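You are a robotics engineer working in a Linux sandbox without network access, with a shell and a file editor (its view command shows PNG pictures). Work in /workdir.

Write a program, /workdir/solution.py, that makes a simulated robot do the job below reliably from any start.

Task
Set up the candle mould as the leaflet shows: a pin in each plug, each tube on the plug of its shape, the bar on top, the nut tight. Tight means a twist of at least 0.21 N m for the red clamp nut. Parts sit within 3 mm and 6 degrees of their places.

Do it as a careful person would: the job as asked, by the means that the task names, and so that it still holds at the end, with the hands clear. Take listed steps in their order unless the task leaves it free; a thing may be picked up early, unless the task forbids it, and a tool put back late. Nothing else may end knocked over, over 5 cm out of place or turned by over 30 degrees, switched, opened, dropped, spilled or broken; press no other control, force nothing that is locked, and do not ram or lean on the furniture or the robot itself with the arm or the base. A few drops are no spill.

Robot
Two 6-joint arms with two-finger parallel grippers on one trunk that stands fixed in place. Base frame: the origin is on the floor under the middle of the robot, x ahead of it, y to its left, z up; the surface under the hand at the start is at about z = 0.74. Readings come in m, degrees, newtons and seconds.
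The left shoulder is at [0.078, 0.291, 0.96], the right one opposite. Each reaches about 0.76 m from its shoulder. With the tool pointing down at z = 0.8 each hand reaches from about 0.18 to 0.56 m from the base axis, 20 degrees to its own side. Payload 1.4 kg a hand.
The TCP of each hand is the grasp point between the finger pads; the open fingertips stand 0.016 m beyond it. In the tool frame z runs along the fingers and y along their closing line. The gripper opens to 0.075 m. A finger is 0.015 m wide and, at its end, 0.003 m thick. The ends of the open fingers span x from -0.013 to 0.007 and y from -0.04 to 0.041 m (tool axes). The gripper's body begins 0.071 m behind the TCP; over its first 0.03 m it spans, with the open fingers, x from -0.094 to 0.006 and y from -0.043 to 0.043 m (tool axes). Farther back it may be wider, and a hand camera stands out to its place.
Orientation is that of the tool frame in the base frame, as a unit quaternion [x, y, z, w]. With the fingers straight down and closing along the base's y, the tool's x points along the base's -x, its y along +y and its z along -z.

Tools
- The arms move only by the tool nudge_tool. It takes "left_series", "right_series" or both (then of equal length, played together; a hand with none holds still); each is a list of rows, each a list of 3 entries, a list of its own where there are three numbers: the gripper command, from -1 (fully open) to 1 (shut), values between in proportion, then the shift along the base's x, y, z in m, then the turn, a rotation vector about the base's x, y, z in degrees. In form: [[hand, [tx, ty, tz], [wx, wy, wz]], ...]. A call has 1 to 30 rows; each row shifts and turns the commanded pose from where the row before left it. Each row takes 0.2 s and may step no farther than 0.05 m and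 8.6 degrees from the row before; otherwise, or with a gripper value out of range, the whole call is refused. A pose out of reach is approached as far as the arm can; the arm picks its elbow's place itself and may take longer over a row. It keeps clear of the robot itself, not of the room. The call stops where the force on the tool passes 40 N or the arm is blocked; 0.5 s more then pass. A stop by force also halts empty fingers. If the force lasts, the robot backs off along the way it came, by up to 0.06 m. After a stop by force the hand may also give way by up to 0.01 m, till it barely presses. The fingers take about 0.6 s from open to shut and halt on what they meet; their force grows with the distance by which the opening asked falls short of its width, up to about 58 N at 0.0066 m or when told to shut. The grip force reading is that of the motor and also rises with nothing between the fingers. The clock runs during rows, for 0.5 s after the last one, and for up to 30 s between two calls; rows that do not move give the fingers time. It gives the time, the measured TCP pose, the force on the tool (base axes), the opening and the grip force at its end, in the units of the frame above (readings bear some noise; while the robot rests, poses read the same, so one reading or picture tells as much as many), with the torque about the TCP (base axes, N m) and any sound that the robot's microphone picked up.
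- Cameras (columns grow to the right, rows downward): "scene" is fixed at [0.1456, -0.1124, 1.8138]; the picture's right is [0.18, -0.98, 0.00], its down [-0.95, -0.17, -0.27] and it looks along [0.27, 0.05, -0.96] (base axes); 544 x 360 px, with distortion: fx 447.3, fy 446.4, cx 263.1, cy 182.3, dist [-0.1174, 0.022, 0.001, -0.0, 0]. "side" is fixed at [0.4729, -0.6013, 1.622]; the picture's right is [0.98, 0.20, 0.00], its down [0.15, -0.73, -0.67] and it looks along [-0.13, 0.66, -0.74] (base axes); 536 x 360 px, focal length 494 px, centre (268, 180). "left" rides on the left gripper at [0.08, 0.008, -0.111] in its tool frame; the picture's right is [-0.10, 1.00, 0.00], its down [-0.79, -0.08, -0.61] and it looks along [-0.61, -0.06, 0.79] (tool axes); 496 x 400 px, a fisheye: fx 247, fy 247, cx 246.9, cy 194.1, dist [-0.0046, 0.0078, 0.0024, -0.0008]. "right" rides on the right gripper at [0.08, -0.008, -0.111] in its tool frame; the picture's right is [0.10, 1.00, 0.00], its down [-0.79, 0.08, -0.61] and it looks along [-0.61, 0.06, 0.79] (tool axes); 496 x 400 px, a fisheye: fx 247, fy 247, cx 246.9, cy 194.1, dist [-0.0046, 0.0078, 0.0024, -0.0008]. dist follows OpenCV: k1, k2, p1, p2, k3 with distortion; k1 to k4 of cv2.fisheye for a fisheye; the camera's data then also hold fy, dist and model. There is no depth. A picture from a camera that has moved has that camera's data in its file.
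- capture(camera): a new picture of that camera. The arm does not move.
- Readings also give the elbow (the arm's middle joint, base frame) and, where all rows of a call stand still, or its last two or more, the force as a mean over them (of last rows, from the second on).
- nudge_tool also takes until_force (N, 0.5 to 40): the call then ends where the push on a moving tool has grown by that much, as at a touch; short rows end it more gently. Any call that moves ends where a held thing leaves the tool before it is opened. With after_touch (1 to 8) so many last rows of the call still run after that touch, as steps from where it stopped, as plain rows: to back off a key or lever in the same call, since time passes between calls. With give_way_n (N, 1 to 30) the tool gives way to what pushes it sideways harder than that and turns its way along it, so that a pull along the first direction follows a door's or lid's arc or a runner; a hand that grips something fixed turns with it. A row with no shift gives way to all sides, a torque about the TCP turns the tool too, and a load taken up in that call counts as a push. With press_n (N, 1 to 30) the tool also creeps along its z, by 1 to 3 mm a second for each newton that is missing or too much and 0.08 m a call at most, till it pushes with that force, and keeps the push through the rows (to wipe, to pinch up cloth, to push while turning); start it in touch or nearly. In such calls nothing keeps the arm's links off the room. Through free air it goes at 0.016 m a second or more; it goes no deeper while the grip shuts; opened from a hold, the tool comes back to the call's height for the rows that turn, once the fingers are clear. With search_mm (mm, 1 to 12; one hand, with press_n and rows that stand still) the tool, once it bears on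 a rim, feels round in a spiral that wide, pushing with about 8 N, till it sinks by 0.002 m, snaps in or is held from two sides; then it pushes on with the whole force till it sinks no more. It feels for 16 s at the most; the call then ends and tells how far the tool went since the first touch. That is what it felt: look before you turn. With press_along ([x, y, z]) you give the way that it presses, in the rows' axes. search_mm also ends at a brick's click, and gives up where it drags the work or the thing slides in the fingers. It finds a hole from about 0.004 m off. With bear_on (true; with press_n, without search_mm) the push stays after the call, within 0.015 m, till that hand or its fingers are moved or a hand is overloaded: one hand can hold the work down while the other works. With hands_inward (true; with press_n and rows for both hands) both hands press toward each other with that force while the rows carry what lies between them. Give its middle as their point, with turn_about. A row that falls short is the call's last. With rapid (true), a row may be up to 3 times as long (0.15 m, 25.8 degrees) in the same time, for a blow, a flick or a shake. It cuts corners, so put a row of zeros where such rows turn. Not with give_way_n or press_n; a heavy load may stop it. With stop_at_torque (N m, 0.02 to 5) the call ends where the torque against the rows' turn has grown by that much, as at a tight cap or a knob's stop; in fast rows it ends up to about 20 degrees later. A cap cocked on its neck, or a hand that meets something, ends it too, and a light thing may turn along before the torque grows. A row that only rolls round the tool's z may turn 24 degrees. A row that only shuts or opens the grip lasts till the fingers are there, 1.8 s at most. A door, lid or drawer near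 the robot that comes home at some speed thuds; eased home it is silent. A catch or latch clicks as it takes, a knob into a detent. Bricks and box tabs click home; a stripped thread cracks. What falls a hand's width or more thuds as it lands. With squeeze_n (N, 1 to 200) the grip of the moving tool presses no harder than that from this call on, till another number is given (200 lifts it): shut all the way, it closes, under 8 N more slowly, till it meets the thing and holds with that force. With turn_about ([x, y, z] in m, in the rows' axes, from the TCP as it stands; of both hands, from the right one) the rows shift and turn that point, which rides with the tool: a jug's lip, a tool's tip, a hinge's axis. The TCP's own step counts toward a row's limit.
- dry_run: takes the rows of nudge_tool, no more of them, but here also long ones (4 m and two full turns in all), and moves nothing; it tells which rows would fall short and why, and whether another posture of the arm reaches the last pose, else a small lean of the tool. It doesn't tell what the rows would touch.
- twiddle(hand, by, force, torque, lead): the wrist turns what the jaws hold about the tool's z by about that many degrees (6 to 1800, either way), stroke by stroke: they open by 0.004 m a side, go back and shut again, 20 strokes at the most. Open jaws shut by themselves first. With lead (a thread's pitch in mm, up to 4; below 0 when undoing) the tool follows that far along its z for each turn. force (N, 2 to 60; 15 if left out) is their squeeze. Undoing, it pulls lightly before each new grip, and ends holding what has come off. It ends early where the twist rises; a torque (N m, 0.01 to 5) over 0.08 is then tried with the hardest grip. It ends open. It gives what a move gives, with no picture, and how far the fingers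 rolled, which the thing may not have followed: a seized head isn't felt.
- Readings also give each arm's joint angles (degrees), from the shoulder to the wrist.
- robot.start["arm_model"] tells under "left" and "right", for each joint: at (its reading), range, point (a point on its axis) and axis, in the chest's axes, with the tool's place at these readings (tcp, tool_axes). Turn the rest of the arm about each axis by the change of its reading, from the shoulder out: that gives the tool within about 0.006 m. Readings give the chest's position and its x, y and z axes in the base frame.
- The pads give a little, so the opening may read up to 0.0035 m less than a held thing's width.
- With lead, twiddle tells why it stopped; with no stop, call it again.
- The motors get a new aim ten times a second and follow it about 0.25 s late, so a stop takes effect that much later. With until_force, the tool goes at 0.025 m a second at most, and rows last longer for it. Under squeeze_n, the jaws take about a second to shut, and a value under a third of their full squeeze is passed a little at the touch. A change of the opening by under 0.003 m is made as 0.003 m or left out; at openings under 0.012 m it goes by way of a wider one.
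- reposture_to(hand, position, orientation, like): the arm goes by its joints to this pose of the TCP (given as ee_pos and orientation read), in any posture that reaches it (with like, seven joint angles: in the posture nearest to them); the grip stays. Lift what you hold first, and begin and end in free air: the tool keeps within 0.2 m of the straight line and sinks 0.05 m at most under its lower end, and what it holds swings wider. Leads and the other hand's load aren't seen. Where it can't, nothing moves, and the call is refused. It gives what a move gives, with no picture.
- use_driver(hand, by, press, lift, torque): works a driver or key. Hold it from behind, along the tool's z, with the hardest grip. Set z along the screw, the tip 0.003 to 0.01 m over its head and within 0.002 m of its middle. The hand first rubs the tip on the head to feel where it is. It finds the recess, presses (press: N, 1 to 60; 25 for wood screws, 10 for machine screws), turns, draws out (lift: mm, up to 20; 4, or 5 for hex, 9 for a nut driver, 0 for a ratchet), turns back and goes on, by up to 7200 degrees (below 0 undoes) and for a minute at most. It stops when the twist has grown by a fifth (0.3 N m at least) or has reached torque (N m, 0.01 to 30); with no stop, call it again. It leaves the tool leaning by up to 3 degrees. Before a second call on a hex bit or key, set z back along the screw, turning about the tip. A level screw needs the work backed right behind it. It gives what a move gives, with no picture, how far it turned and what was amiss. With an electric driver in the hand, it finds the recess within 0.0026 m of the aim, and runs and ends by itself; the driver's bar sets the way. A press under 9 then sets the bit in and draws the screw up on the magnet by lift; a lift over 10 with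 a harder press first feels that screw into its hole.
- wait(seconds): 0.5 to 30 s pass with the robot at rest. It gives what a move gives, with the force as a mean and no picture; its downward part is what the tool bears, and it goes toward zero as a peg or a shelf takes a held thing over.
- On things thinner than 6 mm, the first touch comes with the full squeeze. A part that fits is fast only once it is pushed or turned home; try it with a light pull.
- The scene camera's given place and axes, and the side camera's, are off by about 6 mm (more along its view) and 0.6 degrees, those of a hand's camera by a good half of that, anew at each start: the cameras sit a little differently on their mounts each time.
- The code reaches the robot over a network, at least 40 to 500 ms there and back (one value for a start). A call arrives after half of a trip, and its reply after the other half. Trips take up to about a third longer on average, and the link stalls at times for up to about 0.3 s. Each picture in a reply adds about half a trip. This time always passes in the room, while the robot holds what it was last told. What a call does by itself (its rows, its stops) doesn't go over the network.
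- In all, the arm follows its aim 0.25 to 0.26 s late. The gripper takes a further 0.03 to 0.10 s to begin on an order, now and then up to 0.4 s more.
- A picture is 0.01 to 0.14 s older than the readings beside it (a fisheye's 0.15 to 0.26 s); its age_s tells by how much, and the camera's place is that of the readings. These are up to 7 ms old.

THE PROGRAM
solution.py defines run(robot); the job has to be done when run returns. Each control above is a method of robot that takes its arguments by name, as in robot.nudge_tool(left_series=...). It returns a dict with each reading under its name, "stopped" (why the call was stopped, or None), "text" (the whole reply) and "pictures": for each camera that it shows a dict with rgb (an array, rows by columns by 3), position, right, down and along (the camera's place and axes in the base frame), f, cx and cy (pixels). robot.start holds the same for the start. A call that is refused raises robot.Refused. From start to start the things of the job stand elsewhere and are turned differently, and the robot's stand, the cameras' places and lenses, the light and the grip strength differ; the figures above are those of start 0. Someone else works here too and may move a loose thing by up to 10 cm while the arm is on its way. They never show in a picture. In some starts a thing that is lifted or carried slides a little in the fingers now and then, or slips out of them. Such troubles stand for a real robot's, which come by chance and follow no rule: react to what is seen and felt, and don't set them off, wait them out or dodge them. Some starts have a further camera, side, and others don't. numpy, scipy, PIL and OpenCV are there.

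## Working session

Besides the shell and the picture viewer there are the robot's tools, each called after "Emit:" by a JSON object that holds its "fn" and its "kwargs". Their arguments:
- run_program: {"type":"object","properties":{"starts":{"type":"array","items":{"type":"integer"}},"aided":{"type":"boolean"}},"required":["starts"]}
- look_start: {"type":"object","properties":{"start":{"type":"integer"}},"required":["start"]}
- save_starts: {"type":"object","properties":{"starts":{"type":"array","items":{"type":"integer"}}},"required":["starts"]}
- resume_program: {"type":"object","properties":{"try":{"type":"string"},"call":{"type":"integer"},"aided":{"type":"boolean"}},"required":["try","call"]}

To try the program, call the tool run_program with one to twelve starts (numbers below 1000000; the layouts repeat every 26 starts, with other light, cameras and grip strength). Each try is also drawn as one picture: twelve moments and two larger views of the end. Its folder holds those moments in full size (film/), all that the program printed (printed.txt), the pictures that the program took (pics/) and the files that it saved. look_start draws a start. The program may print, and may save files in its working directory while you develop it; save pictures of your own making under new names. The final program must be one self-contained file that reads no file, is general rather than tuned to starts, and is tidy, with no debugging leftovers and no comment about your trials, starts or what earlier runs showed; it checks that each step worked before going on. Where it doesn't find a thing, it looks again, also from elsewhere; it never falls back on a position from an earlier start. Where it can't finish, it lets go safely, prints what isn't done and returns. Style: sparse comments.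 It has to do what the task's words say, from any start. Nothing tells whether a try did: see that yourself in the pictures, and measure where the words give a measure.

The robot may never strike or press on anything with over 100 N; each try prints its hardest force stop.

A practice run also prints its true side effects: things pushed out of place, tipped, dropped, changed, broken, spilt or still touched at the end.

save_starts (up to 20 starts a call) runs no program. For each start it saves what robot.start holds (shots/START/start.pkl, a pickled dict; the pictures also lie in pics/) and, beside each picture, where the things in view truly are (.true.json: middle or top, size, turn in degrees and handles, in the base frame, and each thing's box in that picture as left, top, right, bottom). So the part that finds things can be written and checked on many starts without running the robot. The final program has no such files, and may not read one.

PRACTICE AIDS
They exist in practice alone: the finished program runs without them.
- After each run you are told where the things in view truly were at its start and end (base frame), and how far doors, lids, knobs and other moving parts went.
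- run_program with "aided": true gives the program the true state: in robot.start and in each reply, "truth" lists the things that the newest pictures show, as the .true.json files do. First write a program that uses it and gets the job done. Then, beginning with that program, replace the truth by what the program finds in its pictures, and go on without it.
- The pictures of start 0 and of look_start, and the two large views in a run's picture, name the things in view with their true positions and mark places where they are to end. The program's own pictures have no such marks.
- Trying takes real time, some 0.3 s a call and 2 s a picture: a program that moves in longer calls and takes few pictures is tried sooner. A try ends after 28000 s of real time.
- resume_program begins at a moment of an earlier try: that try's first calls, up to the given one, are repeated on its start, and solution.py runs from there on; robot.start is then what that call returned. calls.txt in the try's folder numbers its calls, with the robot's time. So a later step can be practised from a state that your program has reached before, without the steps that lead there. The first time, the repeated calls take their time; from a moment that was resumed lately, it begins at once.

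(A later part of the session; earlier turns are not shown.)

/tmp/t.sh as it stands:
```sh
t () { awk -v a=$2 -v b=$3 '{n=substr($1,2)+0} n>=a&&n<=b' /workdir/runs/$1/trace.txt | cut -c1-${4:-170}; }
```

Emit:
{"fn": "run_program", "kwargs": {"starts": [27,28,30,31,32,34,39,40,41,42,44,45], "aided": true}}

```text
start 27: the program ran to its end; ended at 1144 s after 479 calls; force stops 0; side effects: none; picture: runs/028_start27/film.png
truly, at the start (base frame, m): wick pin middle [0.406, -0.287, 0.793], turned -97.0 degrees; wick pin middle [0.442, -0.291, 0.793], turned -97.0 degrees; wick pin middle [0.478, -0.295, 0.793], turned -97.0 degrees; wick pin middle [0.514, -0.299, 0.793], turned -97.0 degrees; round mould tube middle [0.6, 0.209, 0.775], turned -155.0 degrees; square mould tube middle [0.518, 0.173, 0.775], turned 175.0 degrees; oval mould tube middle [0.39, 0.217, 0.775], turned 42.0 degrees; hexagonal mould tube middle [0.573, 0.089, 0.775], turned -1.0 degrees; wick bar middle [0.358, -0.043, 0.745], turned -78.0 degrees; red clamp nut middle [0.324, -0.246, 0.747], turned -68.0 degrees; candle mould base middle [0.48, -0.055, 0.796], turned -90.0 degrees; wick pin block middle [0.459, -0.291, 0.753], turned -97.0 degrees; green ring tile middle [0.349, -0.439, 0.754], turned -98.0 degrees; teal ring tile middle [0.423, -0.439, 0.754], turned -86.0 degrees; violet ring tile middle [0.497, -0.439, 0.754], turned -90.0 degrees; leaflet middle [0.711, -0.055, 0.873], turned -90.0 degrees
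truly, at the end (base frame, m): wick pin middle [0.48, -0.155, 0.805], turned -76.0 degrees; wick pin middle [0.48, -0.1, 0.805], turned -78.0 degrees; round mould tube middle [0.48, 0.045, 0.795], turned 149.0 degrees; square mould tube middle [0.48, -0.011, 0.795], turned 90.0 degrees; oval mould tube middle [0.48, -0.099, 0.795], turned 90.0 degrees; hexagonal mould tube middle [0.48, -0.155, 0.795], turned -30.0 degrees; wick bar middle [0.481, -0.055, 0.835], turned -90.0 degrees; red clamp nut middle [0.48, -0.055, 0.847], turned 20.0 degrees; orange ring tile middle [0.349, -0.527, 0.754], turned -82.0 degrees; green ring tile middle [0.349, -0.439, 0.754], turned -98.0 degrees; indigo ring tile middle [0.349, -0.615, 0.754], turned -82.0 degrees; yellow ring tile middle [0.423, -0.527, 0.754], turned -98.0 degrees; teal ring tile middle [0.423, -0.439, 0.754], turned -86.0 degrees; magenta ring tile middle [0.423, -0.615, 0.754], turned -98.0 degrees; lime ring tile middle [0.497, -0.527, 0.754], turned -90.0 degrees; violet ring tile middle [0.497, -0.439, 0.754], turned -90.0 degrees
[225 513s] ! trouble the round tube does not sit right
[295 668s] ! slip [('wick bar', [0.358, -0.043, 0.745], 0)] hand [361.7 -55.6 757. ]
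[295 668s] ! trouble the bar slipped out of the fingers
[301 684s] ! found bar [360.1 -53.8 745. ] lean 3
[479 1144s] DONE pin 0.2/0/0 pin 1.0/0/1 pin 1.4/0/2 pin 57.0/0/2 squ 0.2/0/0 ova 0.2/0/0 rou 0.2/0/0 hex 0.2/0/0 bar 1.0/0/0 nut 0.3/0/0

start 28: the program ran to its end; ended at 1054 s after 483 calls; force stops 0; side effects: none; picture: runs/028_start28/film.png
truly, at the start (base frame, m): wick pin middle [0.38, -0.137, 0.793], turned -91.0 degrees; wick pin middle [0.416, -0.138, 0.793], turned -91.0 degrees; wick pin middle [0.452, -0.139, 0.793], turned -91.0 degrees; wick pin middle [0.488, -0.14, 0.793], turned -91.0 degrees; round mould tube middle [0.436, 0.225, 0.775], turned -139.0 degrees; square mould tube middle [0.642, 0.305, 0.775], turned 155.0 degrees; oval mould tube middle [0.561, 0.245, 0.775], turned -8.0 degrees; hexagonal mould tube middle [0.485, 0.305, 0.775], turned -118.0 degrees; wick bar middle [0.374, 0.048, 0.745], turned 98.0 degrees; red clamp nut middle [0.607, -0.093, 0.747], turned -137.0 degrees; orange ring tile middle [0.399, -0.427, 0.754], turned -82.0 degrees; indigo ring tile middle [0.399, -0.515, 0.754], turned -82.0 degrees; green ring tile middle [0.399, -0.339, 0.754], turned -98.0 degrees; yellow ring tile middle [0.473, -0.427, 0.754], turned -98.0 degrees; magenta ring tile middle [0.473, -0.515, 0.754], turned -98.0 degrees; teal ring tile middle [0.473, -0.339, 0.754], turned -86.0 degrees
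truly, at the end (base frame, m): wick pin middle [0.531, -0.056, 0.805], turned -60.0 degrees; wick pin middle [0.531, 0.001, 0.805], turned -58.0 degrees; wick pin middle [0.529, 0.089, 0.805], turned -90.0 degrees; wick pin middle [0.529, 0.144, 0.805], turned -73.0 degrees; round mould tube middle [0.53, 0.145, 0.795], turned 162.0 degrees; square mould tube middle [0.53, 0.089, 0.795], turned 90.0 degrees; oval mould tube middle [0.53, 0.001, 0.795], turned 90.0 degrees; hexagonal mould tube middle [0.53, -0.055, 0.795], turned -90.0 degrees; wick bar middle [0.53, 0.044, 0.835], turned -90.0 degrees; red clamp nut middle [0.53, 0.045, 0.847], turned -127.0 degrees; indigo ring tile middle [0.399, -0.515, 0.754], turned -82.0 degrees; orange ring tile middle [0.399, -0.427, 0.754], turned -82.0 degrees; green ring tile middle [0.399, -0.339, 0.754], turned -98.0 degrees; magenta ring tile middle [0.473, -0.515, 0.754], turned -98.0 degrees; yellow ring tile middle [0.473, -0.427, 0.754], turned -98.0 degrees; teal ring tile middle [0.473, -0.339, 0.754], turned -86.0 degrees
[483 1054s] DONE pin 1.4/0/2 pin 1.0/0/2 pin 1.0/0/1 pin 1.4/0/2 squ 0.2/0/0 ova 0.2/0/0 rou 0.2/0/0 hex 0.2/0/0 bar 1.0/0/0 nut 0.3/0/0

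start 30: the program ran to its end; ended at 408 s after 171 calls; force stops 0; side effects: none; picture: runs/028_start30/film.png
truly, at the start (base frame, m): wick pin middle [0.376, -0.024, 0.793], turned -145.0 degrees; wick pin middle [0.397, -0.053, 0.793], turned -145.0 degrees; wick pin middle [0.418, -0.083, 0.793], turned -145.0 degrees; wick pin middle [0.438, -0.112, 0.793], turned -145.0 degrees; round mould tube middle [0.398, 0.075, 0.775], turned 152.0 degrees; square mould tube middle [0.769, 0.143, 0.775], turned 98.0 degrees; oval mould tube middle [0.537, -0.127, 0.775], turned -49.0 degrees; hexagonal mould tube middle [0.742, 0.239, 0.775], turned 11.0 degrees; wick bar middle [0.567, 0.135, 0.745], turned -131.0 degrees; red clamp nut middle [0.596, -0.069, 0.747], turned -112.0 degrees; teal ring tile middle [0.272, -0.185, 0.754], turned -131.0 degrees; green ring tile middle [0.219, -0.133, 0.754], turned -143.0 degrees; violet ring tile middle [0.324, -0.238, 0.754], turned -135.0 degrees; yellow ring tile middle [0.209, -0.247, 0.754], turned -143.0 degrees; wick pin block middle [0.408, -0.066, 0.753], turned -145.0 degrees; orange ring tile middle [0.157, -0.195, 0.754], turned -127.0 degrees
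truly, at the end (base frame, m): wick pin middle [0.376, -0.024, 0.793], turned -145.0 degrees; wick pin middle [0.397, -0.053, 0.793], turned -145.0 degrees; wick pin middle [0.418, -0.083, 0.793], turned -145.0 degrees; wick pin middle [0.438, -0.112, 0.793], turned -145.0 degrees; round mould tube middle [0.398, 0.075, 0.775], turned 152.0 degrees; square mould tube middle [0.534, 0.182, 0.775], turned 74.0 degrees; oval mould tube middle [0.537, -0.127, 0.775], turned -49.0 degrees; hexagonal mould tube middle [0.742, 0.239, 0.775], turned 11.0 degrees; wick bar middle [0.556, 0.129, 0.745], turned -135.0 degrees; red clamp nut middle [0.473, 0.128, 0.747], turned -83.0 degrees; leaflet middle [0.22, -0.644, 0.873], turned -135.0 degrees; amber ring tile middle [0.252, -0.414, 0.754], turned -135.0 degrees; vermilion ring tile middle [0.2, -0.362, 0.754], turned -139.0 degrees; blue ring tile middle [0.314, -0.352, 0.754], turned -139.0 degrees; lime ring tile middle [0.262, -0.3, 0.754], turned -135.0 degrees; magenta ring tile middle [0.147, -0.31, 0.754], turned -143.0 degrees
[57 141s] ! staged 
[80 196s] ! staged 
[83 204s] ! trouble the pin block is not where it was
[89 217s] ! found pin block [407.9 -63.5 752.8] lean 0
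[113 264s] ! staged 
[117 275s] ! trouble the pin block is not where it was
[123 288s] ! found pin block [408.  -63.6 752.8] lean 0
[127 299s] ! trouble the pin block is not where it was
[133 312s] ! found pin block [407.9 -63.6 752.8] lean 0
[137 324s] ! trouble the pin block is not where it was
[143 337s] ! found pin block [408.  -63.6 752.8] lean 0
[147 348s] ! trouble the pin block is not where it was
[153 361s] ! found pin block [408.1 -63.6 752.8] lean 0
[157 372s] ! trouble the pin block is not where it was
[163 385s] ! found pin block [407.9 -63.5 752.9] lean 0
[167 396s] ! trouble the pin block is not where it was
[167 396s] ! GIVE UP the pin block is not where it was
[171 408s] DONE pin 308.0/0/2 pin 253.4/0/2 pin 166.3/0/2 pin 111.5/0/2 squ 133.5/29/0 ova 144.0/86/0 rou 259.8/0/0 hex 350.3/26/0 bar 125.2/0/0 nut 170.0/0/0

start 31: the program ran to its end; ended at 974 s after 449 calls; force stops 0; side effects: none; picture: runs/028_start31/film.png
truly, at the start (base frame, m): wick pin middle [0.408, -0.15, 0.793], turned -96.0 degrees; wick pin middle [0.444, -0.153, 0.793], turned -96.0 degrees; wick pin middle [0.479, -0.157, 0.793], turned -96.0 degrees; wick pin middle [0.515, -0.16, 0.793], turned -96.0 degrees; round mould tube middle [0.525, 0.236, 0.775], turned 152.0 degrees; square mould tube middle [0.573, 0.317, 0.775], turned 62.0 degrees; oval mould tube middle [0.355, 0.279, 0.775], turned -74.0 degrees; hexagonal mould tube middle [0.443, 0.245, 0.775], turned -5.0 degrees; wick bar middle [0.327, 0.081, 0.745], turned 81.0 degrees; red clamp nut middle [0.571, -0.272, 0.747], turned 48.0 degrees; orange ring tile middle [0.349, -0.427, 0.754], turned -82.0 degrees; indigo ring tile middle [0.349, -0.515, 0.754], turned -82.0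 degrees; green ring tile middle [0.349, -0.339, 0.754], turned -98.0 degrees; yellow ring tile middle [0.423, -0.427, 0.754], turned -98.0 degrees; magenta ring tile middle [0.423, -0.515, 0.754], turned -98.0 degrees; teal ring tile middle [0.423, -0.339, 0.754], turned -86.0 degrees
truly, at the end (base frame, m): wick pin middle [0.48, 0.144, 0.805], turned -67.0 degrees; wick pin middle [0.48, 0.088, 0.805], turned -91.0 degrees; wick pin middle [0.479, 0.0, 0.805], turned -60.0 degrees; wick pin middle [0.479, -0.056, 0.805], turned -84.0 degrees; round mould tube middle [0.48, 0.145, 0.795], turned 76.0 degrees; square mould tube middle [0.481, 0.089, 0.795], turned 0.0 degrees; oval mould tube middle [0.48, 0.001, 0.795], turned -90.0 degrees; hexagonal mould tube middle [0.48, -0.055, 0.795], turned -31.0 degrees; wick bar middle [0.481, 0.045, 0.835], turned 90.0 degrees; red clamp nut middle [0.48, 0.045, 0.847], turned 102.0 degrees; indigo ring tile middle [0.349, -0.515, 0.754], turned -82.0 degrees; orange ring tile middle [0.349, -0.427, 0.754], turned -82.0 degrees; magenta ring tile middle [0.423, -0.515, 0.754], turned -98.0 degrees; green ring tile middle [0.349, -0.339, 0.754], turned -98.0 degrees; yellow ring tile middle [0.423, -0.427, 0.754], turned -98.0 degrees; teal ring tile middle [0.423, -0.339, 0.754], turned -86.0 degrees
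[449 973s] DONE pin 1.0/0/1 pin 1.0/0/1 pin 1.4/0/1 pin 1.4/0/1 squ 1.0/0/0 ova 0.2/0/0 rou 0.2/0/0 hex 0.2/59/0 bar 1.0/0/0 nut 0.3/0/0

start 32: the program ran to its end; ended at 1069 s after 416 calls; force stops 0; side effects: none; picture: runs/028_start32/film.png
truly, at the start (base frame, m): wick pin middle [0.397, -0.196, 0.793], turned -73.0 degrees; wick pin middle [0.431, -0.185, 0.793], turned -73.0 degrees; wick pin middle [0.466, -0.175, 0.793], turned -73.0 degrees; wick pin middle [0.5, -0.164, 0.793], turned -73.0 degrees; round mould tube middle [0.351, 0.289, 0.775], turned 129.0 degrees; square mould tube middle [0.597, 0.311, 0.775], turned -159.0 degrees; oval mould tube middle [0.358, 0.221, 0.775], turned 87.0 degrees; hexagonal mould tube middle [0.454, 0.245, 0.775], turned -25.0 degrees; wick bar middle [0.395, 0.036, 0.745], turned -90.0 degrees; red clamp nut middle [0.325, 0.135, 0.747], turned 92.0 degrees; orange ring tile middle [0.349, -0.427, 0.754], turned -82.0 degrees; indigo ring tile middle [0.349, -0.515, 0.754], turned -82.0 degrees; green ring tile middle [0.349, -0.339, 0.754], turned -98.0 degrees; yellow ring tile middle [0.423, -0.427, 0.754], turned -98.0 degrees; magenta ring tile middle [0.423, -0.515, 0.754], turned -98.0 degrees; candle mould base middle [0.48, 0.045, 0.796], turned -90.0 degrees
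truly, at the end (base frame, m): wick pin middle [0.482, -0.055, 0.805], turned -60.0 degrees; wick pin middle [0.481, 0.0, 0.805], turned -60.0 degrees; wick pin middle [0.481, 0.088, 0.805], turned -75.0 degrees; wick pin middle [0.481, 0.144, 0.805], turned -60.0 degrees; round mould tube middle [0.48, 0.145, 0.795], turned 40.0 degrees; square mould tube middle [0.481, 0.089, 0.795], turned 90.0 degrees; oval mould tube middle [0.48, 0.002, 0.795], turned 90.0 degrees; hexagonal mould tube middle [0.48, -0.055, 0.795], turned -90.0 degrees; wick bar middle [0.481, 0.045, 0.835], turned -90.0 degrees; red clamp nut middle [0.48, 0.045, 0.847], turned 68.0 degrees; indigo ring tile middle [0.349, -0.515, 0.754], turned -82.0 degrees; orange ring tile middle [0.349, -0.427, 0.754], turned -82.0 degrees; magenta ring tile middle [0.423, -0.515, 0.754], turned -98.0 degrees; green ring tile middle [0.349, -0.339, 0.754], turned -98.0 degrees; yellow ring tile middle [0.423, -0.427, 0.754], turned -98.0 degrees; teal ring tile middle [0.423, -0.339, 0.754], turned -86.0 degrees
[416 1068s] DONE pin 2.0/0/3 pin 1.4/0/2 pin 1.4/0/2 pin 1.4/0/2 squ 1.0/0/0 ova 1.0/0/0 rou 0.2/0/0 hex 0.2/0/0 bar 1.0/0/0 nut 0.3/0/0

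start 34: the program ran to its end; ended at 1095 s after 497 calls; force stops 0; side effects: none; picture: runs/028_start34/film.png
truly, at the start (base frame, m): wick pin middle [0.364, -0.192, 0.793], turned -102.0 degrees; wick pin middle [0.399, -0.199, 0.793], turned -102.0 degrees; wick pin middle [0.434, -0.207, 0.793], turned -102.0 degrees; wick pin middle [0.47, -0.214, 0.793], turned -102.0 degrees; round mould tube middle [0.432, 0.268, 0.775], turned 111.0 degrees; square mould tube middle [0.552, 0.245, 0.775], turned -58.0 degrees; oval mould tube middle [0.553, 0.171, 0.775], turned -105.0 degrees; hexagonal mould tube middle [0.351, 0.221, 0.775], turned -87.0 degrees; wick bar middle [0.352, 0.035, 0.745], turned -83.0 degrees; red clamp nut middle [0.541, -0.261, 0.747], turned 30.0 degrees; orange ring tile middle [0.349, -0.477, 0.754], turned -82.0 degrees; green ring tile middle [0.349, -0.389, 0.754], turned -98.0 degrees; indigo ring tile middle [0.349, -0.565, 0.754], turned -82.0 degrees; yellow ring tile middle [0.423, -0.477, 0.754], turned -98.0 degrees; teal ring tile middle [0.423, -0.389, 0.754], turned -86.0 degrees; magenta ring tile middle [0.423, -0.565, 0.754], turned -98.0 degrees
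truly, at the end (base frame, m): wick pin middle [0.479, 0.095, 0.805], turned -43.0 degrees; wick pin middle [0.48, 0.038, 0.805], turned -75.0 degrees; wick pin middle [0.481, -0.049, 0.805], turned -82.0 degrees; wick pin middle [0.481, -0.104, 0.805], turned -90.0 degrees; round mould tube middle [0.48, 0.095, 0.795], turned 22.0 degrees; square mould tube middle [0.48, 0.039, 0.795], turned -91.0 degrees; oval mould tube middle [0.48, -0.049, 0.795], turned -90.0 degrees; hexagonal mould tube middle [0.48, -0.105, 0.795], turned -90.0 degrees; wick bar middle [0.48, -0.005, 0.835], turned -90.0 degrees; red clamp nut middle [0.48, -0.005, 0.847], turned 98.0 degrees; orange ring tile middle [0.349, -0.477, 0.754], turned -82.0 degrees; indigo ring tile middle [0.349, -0.565, 0.754], turned -82.0 degrees; green ring tile middle [0.349, -0.389, 0.754], turned -98.0 degrees; yellow ring tile middle [0.423, -0.477, 0.754], turned -98.0 degrees; magenta ring tile middle [0.423, -0.565, 0.754], turned -98.0 degrees; teal ring tile middle [0.423, -0.389, 0.754], turned -86.0 degrees
[497 1095s] DONE pin 1.0/0/1 pin 1.0/0/1 pin 1.0/0/2 pin 1.4/0/2 squ 0.2/89/0 ova 0.2/0/0 rou 0.2/0/0 hex 0.2/0/0 bar 0.2/0/0 nut 0.3/0/0

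start 39: the program ran to its end; ended at 1025 s after 496 calls; force stops 0; side effects: none; picture: runs/028_start39/film.png
truly, at the start (base frame, m): wick pin middle [0.481, -0.136, 0.793], turned -98.0 degrees; wick pin middle [0.517, -0.142, 0.793], turned -98.0 degrees; wick pin middle [0.552, -0.147, 0.793], turned -98.0 degrees; wick pin middle [0.588, -0.152, 0.793], turned -98.0 degrees; round mould tube middle [0.431, 0.35, 0.775], turned 91.0 degrees; square mould tube middle [0.399, 0.214, 0.775], turned -75.0 degrees; oval mould tube middle [0.595, 0.332, 0.775], turned -15.0 degrees; hexagonal mould tube middle [0.517, 0.375, 0.775], turned -112.0 degrees; wick bar middle [0.414, -0.05, 0.745], turned -96.0 degrees; red clamp nut middle [0.441, 0.115, 0.747], turned 88.0 degrees; indigo ring tile middle [0.399, -0.465, 0.754], turned -82.0 degrees; orange ring tile middle [0.399, -0.377, 0.754], turned -82.0 degrees; green ring tile middle [0.399, -0.289, 0.754], turned -98.0 degrees; magenta ring tile middle [0.473, -0.465, 0.754], turned -98.0 degrees; yellow ring tile middle [0.473, -0.377, 0.754], turned -98.0 degrees; teal ring tile middle [0.473, -0.289, 0.754], turned -86.0 degrees
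truly, at the end (base frame, m): wick pin middle [0.482, -0.137, 0.793], turned -99.0 degrees; wick pin middle [0.517, -0.142, 0.793], turned -98.0 degrees; wick pin middle [0.553, -0.148, 0.793], turned -98.0 degrees; wick pin middle [0.589, -0.153, 0.793], turned -98.0 degrees; round mould tube middle [0.431, 0.35, 0.775], turned 91.0 degrees; square mould tube middle [0.399, 0.214, 0.775], turned -75.0 degrees; oval mould tube middle [0.595, 0.332, 0.775], turned -15.0 degrees; hexagonal mould tube middle [0.517, 0.375, 0.775], turned -112.0 degrees; wick bar middle [0.414, -0.05, 0.745], turned -96.0 degrees; red clamp nut middle [0.441, 0.115, 0.747], turned 88.0 degrees; indigo ring tile middle [0.399, -0.465, 0.754], turned -82.0 degrees; orange ring tile middle [0.399, -0.377, 0.754], turned -82.0 degrees; magenta ring tile middle [0.473, -0.465, 0.754], turned -98.0 degrees; green ring tile middle [0.399, -0.289, 0.754], turned -98.0 degrees; yellow ring tile middle [0.473, -0.377, 0.754], turned -98.0 degrees; vermilion ring tile middle [0.547, -0.465, 0.754], turned -94.0 degrees
[115 253s] ! trouble the pin does not go home
[177 378s] ! trouble the pin does not go home
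[234 493s] ! trouble the pin does not go home
[302 630s] ! trouble the pin does not go home
[366 758s] ! trouble the pin does not go home
[427 881s] ! trouble the pin does not go home
[484 996s] ! trouble the pin does not go home
[484 996s] ! GIVE UP the pin does not go home
[494 1018s] ! staged 
[496 1024s] DONE pin 138.1/0/3 pin 194.4/0/3 pin 280.4/0/3 pin 335.7/0/3 squ 152.2/15/0 ova 289.1/75/0 rou 185.0/0/0 hex 380.7/38/0 bar 206.3/174/0 nut 135.6/0/0

start 40: the program ran to its end; ended at 1006 s after 449 calls; force stops 0; side effects: none; picture: runs/028_start40/film.png
truly, at the start (base frame, m): wick pin middle [0.435, -0.208, 0.793], turned -98.0 degrees; wick pin middle [0.47, -0.213, 0.793], turned -98.0 degrees; wick pin middle [0.506, -0.219, 0.793], turned -98.0 degrees; wick pin middle [0.542, -0.224, 0.793], turned -98.0 degrees; round mould tube middle [0.484, 0.221, 0.775], turned -62.0 degrees; square mould tube middle [0.57, 0.182, 0.775], turned 47.0 degrees; oval mould tube middle [0.577, 0.273, 0.775], turned 146.0 degrees; hexagonal mould tube middle [0.384, 0.235, 0.775], turned -98.0 degrees; wick bar middle [0.436, -0.014, 0.745], turned -101.0 degrees; red clamp nut middle [0.687, -0.31, 0.747], turned 10.0 degrees; orange ring tile middle [0.399, -0.477, 0.754], turned -82.0 degrees; green ring tile middle [0.399, -0.389, 0.754], turned -98.0 degrees; indigo ring tile middle [0.399, -0.565, 0.754], turned -82.0 degrees; yellow ring tile middle [0.473, -0.477, 0.754], turned -98.0 degrees; teal ring tile middle [0.473, -0.389, 0.754], turned -86.0 degrees; magenta ring tile middle [0.473, -0.565, 0.754], turned -98.0 degrees
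truly, at the end (base frame, m): wick pin middle [0.531, -0.106, 0.805], turned -91.0 degrees; wick pin middle [0.531, -0.049, 0.805], turned -83.0 degrees; wick pin middle [0.53, 0.038, 0.805], turned -74.0 degrees; wick pin middle [0.53, 0.094, 0.805], turned -74.0 degrees; round mould tube middle [0.53, 0.095, 0.795], turned -105.0 degrees; square mould tube middle [0.53, 0.039, 0.795], turned 0.0 degrees; oval mould tube middle [0.53, -0.049, 0.795], turned 90.0 degrees; hexagonal mould tube middle [0.53, -0.105, 0.795], turned -90.0 degrees; wick bar middle [0.531, -0.006, 0.835], turned -90.0 degrees; red clamp nut middle [0.53, -0.005, 0.847], turned 73.0 degrees; orange ring tile middle [0.399, -0.477, 0.754], turned -82.0 degrees; indigo ring tile middle [0.399, -0.565, 0.754], turned -82.0 degrees; green ring tile middle [0.399, -0.389, 0.754], turned -98.0 degrees; yellow ring tile middle [0.473, -0.477, 0.754], turned -98.0 degrees; magenta ring tile middle [0.473, -0.565, 0.754], turned -98.0 degrees; teal ring tile middle [0.473, -0.389, 0.754], turned -86.0 degrees
[220 466s] ! moved hexagonal mould tube [0.384, 0.235, 0.775] -> [0.478, 0.213, 0.775] -98.0 -101.0 tilt 0
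[449 1006s] DONE pin 1.4/0/2 pin 1.0/0/2 pin 1.0/0/2 pin 1.0/0/1 squ 0.2/0/0 ova 0.2/0/0 rou 0.2/0/0 hex 0.2/0/0 bar 1.4/0/0 nut 0.3/0/0

start 41: the program ran to its end; ended at 1000 s after 422 calls; force stops 0; side effects: none; picture: runs/028_start41/film.png
truly, at the start (base frame, m): wick pin middle [0.448, -0.236, 0.793], turned -64.0 degrees; wick pin middle [0.48, -0.22, 0.793], turned -64.0 degrees; wick pin middle [0.512, -0.204, 0.793], turned -64.0 degrees; wick pin middle [0.545, -0.188, 0.793], turned -64.0 degrees; round mould tube middle [0.362, 0.208, 0.775], turned -13.0 degrees; square mould tube middle [0.564, 0.22, 0.775], turned -121.0 degrees; oval mould tube middle [0.568, 0.068, 0.775], turned 83.0 degrees; hexagonal mould tube middle [0.406, 0.308, 0.775], turned 87.0 degrees; wick bar middle [0.351, 0.016, 0.745], turned -78.0 degrees; red clamp nut middle [0.345, -0.232, 0.747], turned 10.0 degrees; orange ring tile middle [0.349, -0.427, 0.754], turned -82.0 degrees; indigo ring tile middle [0.349, -0.515, 0.754], turned -82.0 degrees; candle mould base middle [0.48, 0.045, 0.796], turned -90.0 degrees; green ring tile middle [0.349, -0.339, 0.754], turned -98.0 degrees; yellow ring tile middle [0.423, -0.427, 0.754], turned -98.0 degrees; magenta ring tile middle [0.423, -0.515, 0.754], turned -98.0 degrees
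truly, at the end (base frame, m): wick pin middle [0.479, 0.146, 0.805], turned -45.0 degrees; wick pin middle [0.479, 0.09, 0.805], turned -74.0 degrees; wick pin middle [0.481, 0.001, 0.805], turned -64.0 degrees; wick pin middle [0.481, -0.055, 0.805], turned -39.0 degrees; round mould tube middle [0.48, 0.145, 0.795], turned -88.0 degrees; square mould tube middle [0.48, 0.089, 0.795], turned -180.0 degrees; oval mould tube middle [0.48, 0.001, 0.795], turned 90.0 degrees; hexagonal mould tube middle [0.48, -0.055, 0.795], turned 30.0 degrees; wick bar middle [0.48, 0.046, 0.835], turned -90.0 degrees; red clamp nut middle [0.48, 0.045, 0.847], turned 23.0 degrees; indigo ring tile middle [0.349, -0.515, 0.754], turned -82.0 degrees; orange ring tile middle [0.349, -0.427, 0.754], turned -82.0 degrees; magenta ring tile middle [0.423, -0.515, 0.754], turned -98.0 degrees; green ring tile middle [0.349, -0.339, 0.754], turned -98.0 degrees; yellow ring tile middle [0.423, -0.427, 0.754], turned -98.0 degrees; teal ring tile middle [0.423, -0.339, 0.754], turned -86.0 degrees
[256 573s] ! moved wick bar [0.48, 0.046, 0.839] -> [0.48, 0.045, 0.835] -90.0 -90.0 tilt 0
[422 1000s] DONE pin 1.4/0/2 pin 1.4/0/2 pin 1.0/0/1 pin 1.0/0/2 squ 0.2/0/0 ova 0.2/0/0 rou 0.2/0/0 hex 0.2/0/0 bar 1.0/0/0 nut 0.3/0/0

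start 42: the program ran to its end; ended at 1123 s after 495 calls; force stops 0; side effects: none; picture: runs/028_start42/film.png
truly, at the start (base frame, m): wick pin middle [0.382, -0.146, 0.793], turned -118.0 degrees; wick pin middle [0.414, -0.163, 0.793], turned -118.0 degrees; wick pin middle [0.446, -0.18, 0.793], turned -118.0 degrees; wick pin middle [0.478, -0.196, 0.793], turned -118.0 degrees; round mould tube middle [0.572, 0.169, 0.775], turned 96.0 degrees; square mould tube middle [0.523, 0.28, 0.775], turned 34.0 degrees; oval mould tube middle [0.32, 0.204, 0.775], turned 11.0 degrees; hexagonal mould tube middle [0.419, 0.238, 0.775], turned -161.0 degrees; wick bar middle [0.317, -0.073, 0.745], turned -94.0 degrees; red clamp nut middle [0.575, -0.014, 0.747], turned -160.0 degrees; candle mould base middle [0.48, 0.045, 0.796], turned -90.0 degrees; orange ring tile middle [0.349, -0.427, 0.754], turned -82.0 degrees; indigo ring tile middle [0.349, -0.515, 0.754], turned -82.0 degrees; green ring tile middle [0.349, -0.339, 0.754], turned -98.0 degrees; yellow ring tile middle [0.423, -0.427, 0.754], turned -98.0 degrees; magenta ring tile middle [0.423, -0.515, 0.754], turned -98.0 degrees
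truly, at the end (base frame, m): wick pin middle [0.481, 0.145, 0.805], turned -78.0 degrees; wick pin middle [0.481, 0.089, 0.805], turned -104.0 degrees; wick pin middle [0.48, 0.0, 0.805], turned -77.0 degrees; wick pin middle [0.48, -0.056, 0.805], turned -111.0 degrees; round mould tube middle [0.48, 0.145, 0.795], turned 21.0 degrees; square mould tube middle [0.48, 0.089, 0.795], turned -91.0 degrees; oval mould tube middle [0.48, 0.001, 0.795], turned -92.0 degrees; hexagonal mould tube middle [0.48, -0.055, 0.795], turned 150.0 degrees; wick bar middle [0.48, 0.045, 0.835], turned -90.0 degrees; red clamp nut middle [0.48, 0.045, 0.847], turned -132.0 degrees; indigo ring tile middle [0.349, -0.515, 0.754], turned -82.0 degrees; orange ring tile middle [0.349, -0.427, 0.754], turned -82.0 degrees; magenta ring tile middle [0.423, -0.515, 0.754], turned -98.0 degrees; green ring tile middle [0.349, -0.339, 0.754], turned -98.0 degrees; yellow ring tile middle [0.423, -0.427, 0.754], turned -98.0 degrees; teal ring tile middle [0.423, -0.339, 0.754], turned -86.0 degrees
[267 558s] ! moved red clamp nut [0.575, -0.014, 0.747] -> [0.579, -0.015, 0.748] -160.0 -159.0 tilt 0
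[358 777s] ! trouble the nut does not take the thread
[495 1123s] DONE pin 1.0/0/2 pin 1.0/0/2 pin 1.0/0/2 pin 1.0/0/2 squ 0.2/89/0 ova 0.2/178/0 rou 0.2/0/0 hex 0.2/0/0 bar 0.2/0/0 nut 0.3/0/0

start 44: the program ran to its end; ended at 967 s after 473 calls; force stops 0; side effects: none; picture: runs/028_start44/film.png
truly, at the start (base frame, m): wick pin middle [0.486, -0.032, 0.793], turned -120.0 degrees; wick pin middle [0.517, -0.051, 0.793], turned -120.0 degrees; wick pin middle [0.548, -0.069, 0.793], turned -120.0 degrees; wick pin middle [0.579, -0.087, 0.793], turned -120.0 degrees; round mould tube middle [0.43, 0.483, 0.775], turned 51.0 degrees; square mould tube middle [0.699, 0.44, 0.775], turned -155.0 degrees; oval mould tube middle [0.386, 0.242, 0.775], turned -178.0 degrees; hexagonal mould tube middle [0.562, 0.408, 0.775], turned 12.0 degrees; wick bar middle [0.449, 0.274, 0.745], turned -86.0 degrees; red clamp nut middle [0.374, 0.064, 0.747], turned 36.0 degrees; indigo ring tile middle [0.399, -0.365, 0.754], turned -82.0 degrees; orange ring tile middle [0.399, -0.277, 0.754], turned -82.0 degrees; magenta ring tile middle [0.473, -0.365, 0.754], turned -98.0 degrees; yellow ring tile middle [0.473, -0.277, 0.754], turned -98.0 degrees; green ring tile middle [0.399, -0.189, 0.754], turned -98.0 degrees; vermilion ring tile middle [0.547, -0.365, 0.754], turned -94.0 degrees
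truly, at the end (base frame, m): wick pin middle [0.53, 0.094, 0.805], turned -94.0 degrees; wick pin middle [0.53, 0.15, 0.805], turned -90.0 degrees; wick pin middle [0.531, 0.238, 0.805], turned -120.0 degrees; wick pin middle [0.531, 0.294, 0.805], turned -105.0 degrees; round mould tube middle [0.53, 0.295, 0.795], turned -54.0 degrees; square mould tube middle [0.53, 0.239, 0.795], turned 90.0 degrees; oval mould tube middle [0.53, 0.151, 0.795], turned -90.0 degrees; hexagonal mould tube middle [0.53, 0.095, 0.795], turned -30.0 degrees; wick bar middle [0.53, 0.195, 0.835], turned -90.0 degrees; red clamp nut middle [0.53, 0.195, 0.847], turned 37.0 degrees; indigo ring tile middle [0.399, -0.365, 0.754], turned -82.0 degrees; orange ring tile middle [0.399, -0.277, 0.754], turned -82.0 degrees; magenta ring tile middle [0.473, -0.365, 0.754], turned -98.0 degrees
[58 134s] ! staged 
[223 432s] ! trouble the round tube is not where it was
[226 437s] ! found round tube [423.4 474.4 775.4] lean 0
[473 967s] DONE pin 1.0/0/2 pin 1.0/0/2 pin 1.4/0/2 pin 1.4/0/2 squ 0.2/0/0 ova 0.2/0/0 rou 0.2/0/0 hex 0.2/0/0 bar 0.2/0/0 nut 0.3/0/0

start 45: the program ran to its end; ended at 1245 s after 554 calls; force stops 0; side effects: none; picture: runs/028_start45/film.png
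truly, at the start (base frame, m): wick pin middle [0.409, -0.115, 0.793], turned -158.0 degrees; wick pin middle [0.423, -0.149, 0.793], turned -158.0 degrees; wick pin middle [0.437, -0.182, 0.793], turned -158.0 degrees; wick pin middle [0.45, -0.215, 0.793], turned -158.0 degrees; round mould tube middle [0.513, 0.113, 0.775], turned 27.0 degrees; square mould tube middle [0.748, 0.107, 0.775], turned -52.0 degrees; oval mould tube middle [0.593, 0.211, 0.775], turned -98.0 degrees; hexagonal mould tube middle [0.715, 0.194, 0.775], turned -124.0 degrees; wick bar middle [0.52, 0.033, 0.745], turned -131.0 degrees; red clamp nut middle [0.333, -0.198, 0.747], turned 169.0 degrees; amber ring tile middle [0.252, -0.485, 0.754], turned -135.0 degrees; blue ring tile middle [0.314, -0.423, 0.754], turned -139.0 degrees; vermilion ring tile middle [0.2, -0.433, 0.754], turned -139.0 degrees; lime ring tile middle [0.262, -0.371, 0.754], turned -135.0 degrees; magenta ring tile middle [0.147, -0.38, 0.754], turned -143.0 degrees; red ring tile middle [0.376, -0.361, 0.754], turned -131.0 degrees
truly, at the end (base frame, m): wick pin middle [0.653, 0.048, 0.805], turned -118.0 degrees; wick pin middle [0.613, 0.008, 0.805], turned -140.0 degrees; wick pin middle [0.552, -0.056, 0.805], turned -119.0 degrees; wick pin middle [0.512, -0.096, 0.805], turned -135.0 degrees; round mould tube middle [0.654, 0.047, 0.795], turned -17.0 degrees; square mould tube middle [0.614, 0.007, 0.795], turned -45.0 degrees; oval mould tube middle [0.552, -0.056, 0.795], turned -135.0 degrees; hexagonal mould tube middle [0.513, -0.095, 0.795], turned -134.0 degrees; wick bar middle [0.583, -0.023, 0.835], turned -135.0 degrees; red clamp nut middle [0.583, -0.024, 0.847], turned -157.0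 degrees; amber ring tile middle [0.252, -0.485, 0.754], turned -135.0 degrees; vermilion ring tile middle [0.2, -0.433, 0.754], turned -139.0 degrees; leaflet middle [0.22, -0.715, 0.873], turned -135.0 degrees; blue ring tile middle [0.314, -0.423, 0.754], turned -139.0 degrees; lime ring tile middle [0.262, -0.371, 0.754], turned -135.0 degrees; magenta ring tile middle [0.147, -0.38, 0.754], turned -143.0 degrees
[62 149s] ! staged 
[132 278s] ! trouble the pin block is not where it was
[138 295s] ! found pin block [ 432.  -169.3  752.9] lean 0
[378 823s] ! trouble the nut is not between the fingers
[554 1245s] DONE pin 1.5/0/2 pin 1.4/0/2 pin 0.9/0/1 pin 1.3/0/1 squ 0.3/0/0 ova 0.9/0/0 rou 0.5/0/0 hex 0.8/1/0 bar 1.0/0/0 nut 0.3/0/0
```

```bash
. /tmp/t.sh; t 028_start30 114 127 130 | grep -v "   line"; cd /workdir/dev; python3 show.py 028_start30 83 117 127 -z 0.85 -n 3; cp /tmp/a.png /tmp/b.png; python3 show.py 028_start45 132 -z .85 -n 3; python3 -c "
import cv2,numpy as np
cv2.imwrite('/tmp/a.png',np.vstack([cv2.imread('/tmp/b.png'),cv2.imread('/tmp/a.png')]))"
```

```text
[114 267s]   gap 20.0 -> 20.2 force 0.0
[116 275s]   travel left [-1.1 -0.6  0.1  0.1  0.2 -0.2]
[117 275s]     fit pin block q 0.36 sup 21 [ 1.7 -3.6  0.3 -0.4 -0.1 -0.2]
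[117 275s]     fit pin block q 0.36 sup 21 [-0.8  2.9  0.1 -0.4 -0.1  1.5]
[117 275s]     fit pin block q 0.11 sup 7 [-3.8 -1.2 -0.4  0.   0.  -5.1]
[117 275s]     fit pin block q 0.19 sup 13 [-7.1 -0.8 -1.1 -0.1  0.  -8.5]
[117 275s] ! trouble the pin block is not where it was
[119 279s]     fit bar q 0.89 sup 99 [-0.4  0.2 -0.  -0.  -0.   0.3]
[119 279s]     fit nut q 0.77 sup 39 [ 0.  -0.1 -0.1 -0.  -0.  -0.1]
[119 279s]     fit round tube q 0.59 sup 35 [-0.1  0.1 -0.   0.   0.   0.1]
[119 279s]     fit square tube q 0.69 sup 61 [-1.5  0.6 -0.2 -0.  -0.1 -0.5]
[119 279s]     fit oval tube q 0.67 sup 55 [-0.2 -0.  -0.1  0.  -0.  -0.5]
[119 279s]     fit hexagonal tube q 0.69 sup 56 [ 0.  -0.1 -0.1  0.  -0.1  0.9]
[120 279s]     fit pin block q 0.32 sup 16 [-0.4 -1.8 -0.  -0.1 -0.   5. ]
[120 279s]     fit pin block q 0.28 sup 9 [-5.4 -1.4 -0.4 -0.   0.   8.6]
[120 279s]     fit pin block q 0.40 sup 26 [ 0.4  5.2 -0.4  0.   0.1  0.3]
[122 288s]   travel left [-0.3 -0.2  1.   0.1 -0.3 -0.1]
[123 288s]     fit pin block q 0.60 sup 52 [ 1.7 -0.1 -0.2 -0.   0.1 -1.8]
[123 288s]     fit pin block q 0.27 sup 24 [ 3.7  1.9 -0.  -0.   0.  -7.7]
[123 288s] ! found pin block [408.  -63.6 752.8] lean 0
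[124 291s]   gap 20.0 -> 20.2 force 0.1
[126 299s]   travel left [-0.2 -0.1 -0.5  0.   0.3  0.1]
[127 299s]     fit pin block q 0.37 sup 22 [ 1.9 -3.4  0.3 -0.3 -0.1 -0.2]
[127 299s]     fit pin block q 0.38 sup 23 [ 0.9  3.2  0.2 -0.4 -0.2  1.6]
[127 299s]     fit pin block q 0.44 sup 31 [ 0.9  3.6 -0.7  0.1  0.1 -4.5]
[127 299s]     fit pin block q 0.19 sup 13 [-7.4 -0.9 -0.2 -0.  -0.  -9.9]
[127 299s] ! trouble the pin block is not where it was
```

View /tmp/a.png

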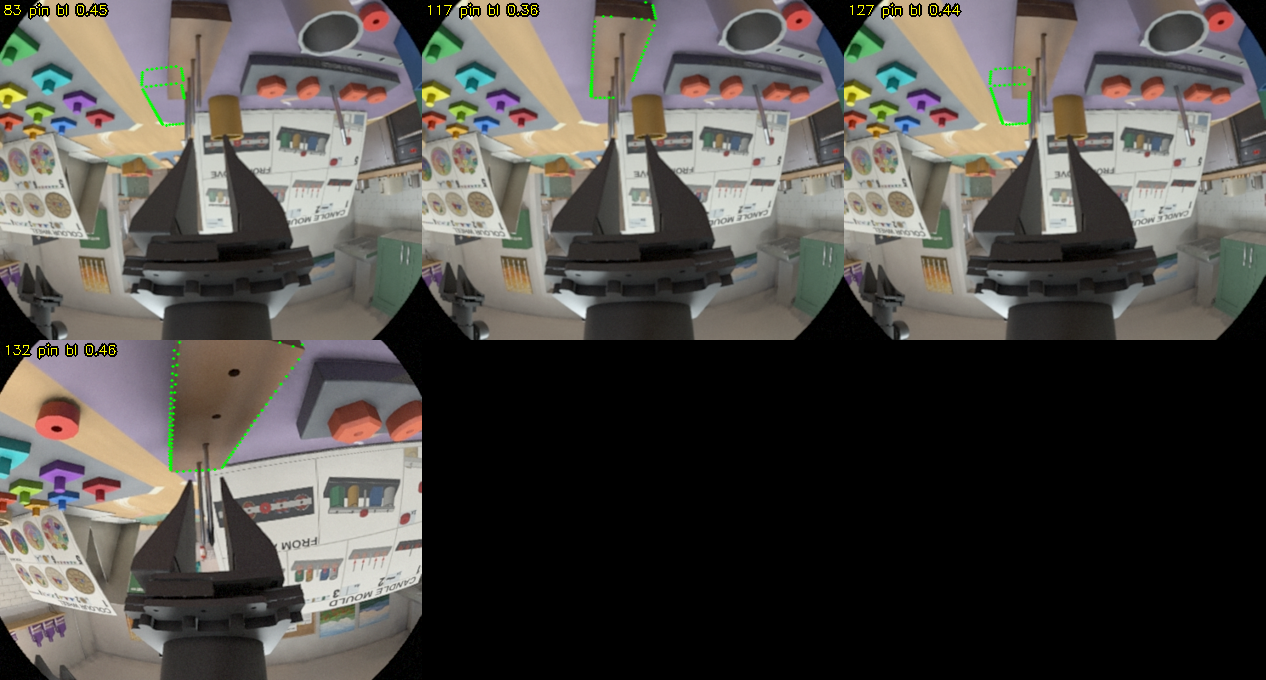

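```bash
. /tmp/t.sh; t 028_start39 38 80 170 | grep -v "   line" | head -50; t 028_start44 218 224 130| grep -v "   line"; t 028_start45 366 379 130
```

```text
[39 99s]     fit pin block q 0.74 sup 56 [ 1.   0.8 -2.5 -0.3 -0.1  0.1]
[39 99s]     fit bar q 0.82 sup 59 [ 0.6  0.8 -1.7 -0.4  0.1  0.1]
[39 99s]     fit pin q 0.52 sup 17 [-0.   0.1 -0.2  2.5 -0.3 -0. ]
[39 99s] grasp pin cost 1.3 right tilt 35 pinch [ 0.  0. 55.] 
[44 109s]     fit pin block q 0.68 sup 50 [-0.   0.2 -2.2 -0.4 -0.2 -0.2]
[44 109s]     fit pin q 0.70 sup 22 [0.4 0.1 1.6 1.9 1.9 0. ]
[45 111s]   gap 0.0 -> 2.9 force 58.2
[47 116s]  check [-134.3   49.2   32.     1.    -1.8  -23.8] gap 2.9 hold [-3.6  0.  -0.1  0.   0.   0. ] err [-1.9 -2.2 -0.2] (-9.0, 3)
[48 120s]   travel right [ 0.1  2.2  2.6  0.5 -0.5  0.1]
[49 120s]     fit pin q 0.94 sup 20 [ 0.8  1.  -6.3  0.6 -0.5  0. ]
[49 120s]     fit base q 0.74 sup 150 [ 0.2 -2.1 -1.9 -0.3  0.3 -0.1]
[49 120s]  check [ 5.4 -1.2 43.7 -1.3 -1.3  0.3] gap 2.9 hold [-0.3  0.2  5.3 -0.2 -0.8  0.1] err [ 2.4 -3.2 -5.5] (15.0, 1)
[51 122s]     fit base q 0.73 sup 148 [-0.9 -0.2 -2.  -0.3  0.3  0. ]
[51 122s]  check [-0.7  0.3 26.2  0.2 -0.1  0.1] gap 2.9 hold [-0.3  0.2  5.3 -0.2 -0.8  0.1] err [ 2.2 -2.9 -6. ] (15.0, 3)
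[56 133s]  push to 7.0 [ 2.3 -3.2 10.4 -0.6 -0.4 -0.2] F [1.7, 0.0, 1.4]
[57 136s]  push to -1.6 [ 5.  -5.1  2.5 -1.1 -0.9  0.2] F [1.6, 0.4, 1.3]
[58 138s]  push to -5.0 [ 3.4 -5.3  0.9 -1.1 -0.8  0.1] F [0.3, 0.1, 2.2]
[60 141s]     fit base q 0.74 sup 150 [ 0.2  0.5 -1.6 -0.4  0.3  0. ]
[60 141s]  check [ 0.9 -0.5 26.1 -0.3 -0.4  0.1] gap 2.9 hold [-0.3  0.2  5.3 -0.2 -0.8  0.1] err [ 2.6 -3.3 -6.1] (15.0, 2)
[65 151s]  push to 7.0 [ 2.4 -2.7  9.3 -0.7 -0.5 -0.2] F [1.3, 0.3, 1.9]
[66 154s]  push to -2.7 [ 2.8 -5.7  1.  -1.  -0.7 -0.1] F [-1.6, -0.5, 1.0]
[68 157s]     fit base q 0.75 sup 152 [ 0.  -0.  -1.7 -0.3  0.2 -0. ]
[68 157s]  check [ 0.1  0.9 24.6 -0.   0.   0. ] gap 2.9 hold [-0.3  0.2  5.3 -0.2 -0.8  0.1] err [ 2.2 -3.1 -5.6] (15.0, 3)
[72 165s]  push to 7.0 [ 1.4 -4.5  8.3 -0.7 -0.3 -0.1] F [0.2, 0.5, 1.7]
[73 168s]  push to -3.7 [ 4.4 -4.8 -0.1 -1.1 -0.8  0.1] F [0.8, 0.6, 1.4]
[75 171s]     fit base q 0.73 sup 149 [ 0.5 -0.9 -1.7 -0.4  0.2 -0.1]
[75 171s]  check [ 0.1  0.2 24.4  0.1 -0.1 -0. ] gap 2.9 hold [-0.3  0.2  5.3 -0.2 -0.8  0.1] err [ 2.1 -3.8 -5.8] (15.0, 3)
[80 181s]  push to 7.0 [ 2.5 -1.8  9.9 -0.7 -0.5  0. ] F [-1.6, -0.7, 2.7]
[218 422s]     fit pin block q 0.77 sup 65 [-0.2  0.1 -0.1  0.1 -0.1  0. ]
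[218 422s]     fit nut q 0.82 sup 40 [-1.7  2.7 -0.1 -0.   0.   0.1]
[218 422s]     fit round tube q 0.69 sup 62 [ 0.1  0.4 -0.1  0.1  0.   0.1]
[218 422s]     fit hexagonal tube q 0.80 sup 61 [ 0.2  0.1 -0.   0.1  0.  -0.2]
[219 425s]   gap 62.0 -> 62.0 force 0.0
[220 430s]   travel left [-0.5 -0.4 -0.7 -0.2  0.3  0. ]
[221 430s]     fit round tube q 0.44 sup 36 [ 0.1  1.  -1.   0.3  0.3 -0.9]
[221 430s]     fit round tube q 0.44 sup 36 [ 0.4  1.4 -1.   0.3  0.3 -0.9]
[221 430s]     fit round tube q 0.13 sup 10 [ 3.  -3.1 -0.   0.1  0.1 -0. ]
[221 430s]     fit round tube q 0.09 sup 7 [ 0.1 -1.6  0.3 -0.1  0.   0.2]
[221 430s]     fit hexagonal tube q 0.61 sup 38 [-0.2  1.1 -2.4  0.2 -0.1  1.8]
[223 432s]     fit round tube q 0.37 sup 29 [ 0.4  0.3 -1.1  0.2  0.4 -0.2]
[223 432s]     fit round tube q 0.38 sup 29 [ 0.7  0.7 -1.   0.2  0.4 -0.1]
[223 432s]     fit round tube q 0.10 sup 8 [ 0.9 -2.  -0.   0.2 -0.  -0. ]
[223 432s]     fit round tube q 0.12 sup 9 [-1.4 -2.5  0.1 -0.   0.1 -0.5]
[223 432s] ! trouble the round tube is not where it was
[366 811s] STOP right hand out of reach, approached as far as the arm can: row 3 (row 3: the arm would meet the robot's body; shor
[366 811s]    line False [-1.2 -0.2 19.5 -0.2  0.3  0.1]
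[367 812s] STOP right hand out of reach, approached as far as the arm can: row 3 (row 3: the arm would meet the robot's body; shor
[367 812s]    line False [-0.4  0.  17.8 -0.2  0.2  0.1]
[368 812s]     fit nut q 0.82 sup 41 [-0.1 -0.2  1.1 -0.1  0.  -1.2]
[369 814s] STOP right hand out of reach, approached as far as the arm can: row 3 (row 3: the arm would meet the robot's body; shor
[369 814s]    line False [-0.3  0.1 17.6 -0.2  0.2  0.1]
[370 815s] STOP right hand out of reach, approached as far as the arm can: row 3 (row 3: the arm would meet the robot's body; shor
[370 815s]    line False [-0.6  0.  17.5 -0.2  0.2  0.1]
[371 816s] STOP right hand out of reach, approached as far as the arm can: row 3 (row 3: the arm would meet the robot's body; shor
[371 816s]    line False [-0.6  0.  17.5 -0.2  0.2  0.1]
[372 818s] STOP right hand out of reach, approached as far as the arm can: row 3 (row 3: the arm would meet the robot's body; shor
[372 818s]    line False [-0.8  0.  17.1 -0.1  0.3  0.1]
[373 818s]     fit nut q 0.82 sup 41 [-0.1 -0.2  1.3 -0.  -0.  -0.9]
[374 819s] STOP right hand out of reach, approached as far as the arm can: row 3 (row 3: the arm would meet the robot's body; shor
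[374 819s]    line False [-0.8  0.2 16.8 -0.2  0.4  0.1]
[375 820s] STOP right hand out of reach, approached as far as the arm can: row 3 (row 3: the arm would meet the robot's body; shor
[375 820s]    line False [-0.5  0.1 14.9 -0.2  0.4  0. ]
[376 822s] STOP right hand out of reach, approached as far as the arm can: row 3 (row 3: the arm would meet the robot's body; shor
[376 822s]    line False [-0.6  0.1 14.9 -0.2  0.4  0. ]
[377 823s] STOP right hand out of reach, approached as far as the arm can: row 3 (row 3: the arm would meet the robot's body; shor
[377 823s]    line False [-0.6  0.  14.9 -0.2  0.4  0. ]
[378 823s]     fit nut q 0.80 sup 41 [ 0.6 -0.3  1.  -0.1  0.  -0.7]
[378 823s] ! trouble the nut is not between the fingers
[379 829s]    line True [-2.7 -0.4 -1.9 -0.   0.6  0.6]
```

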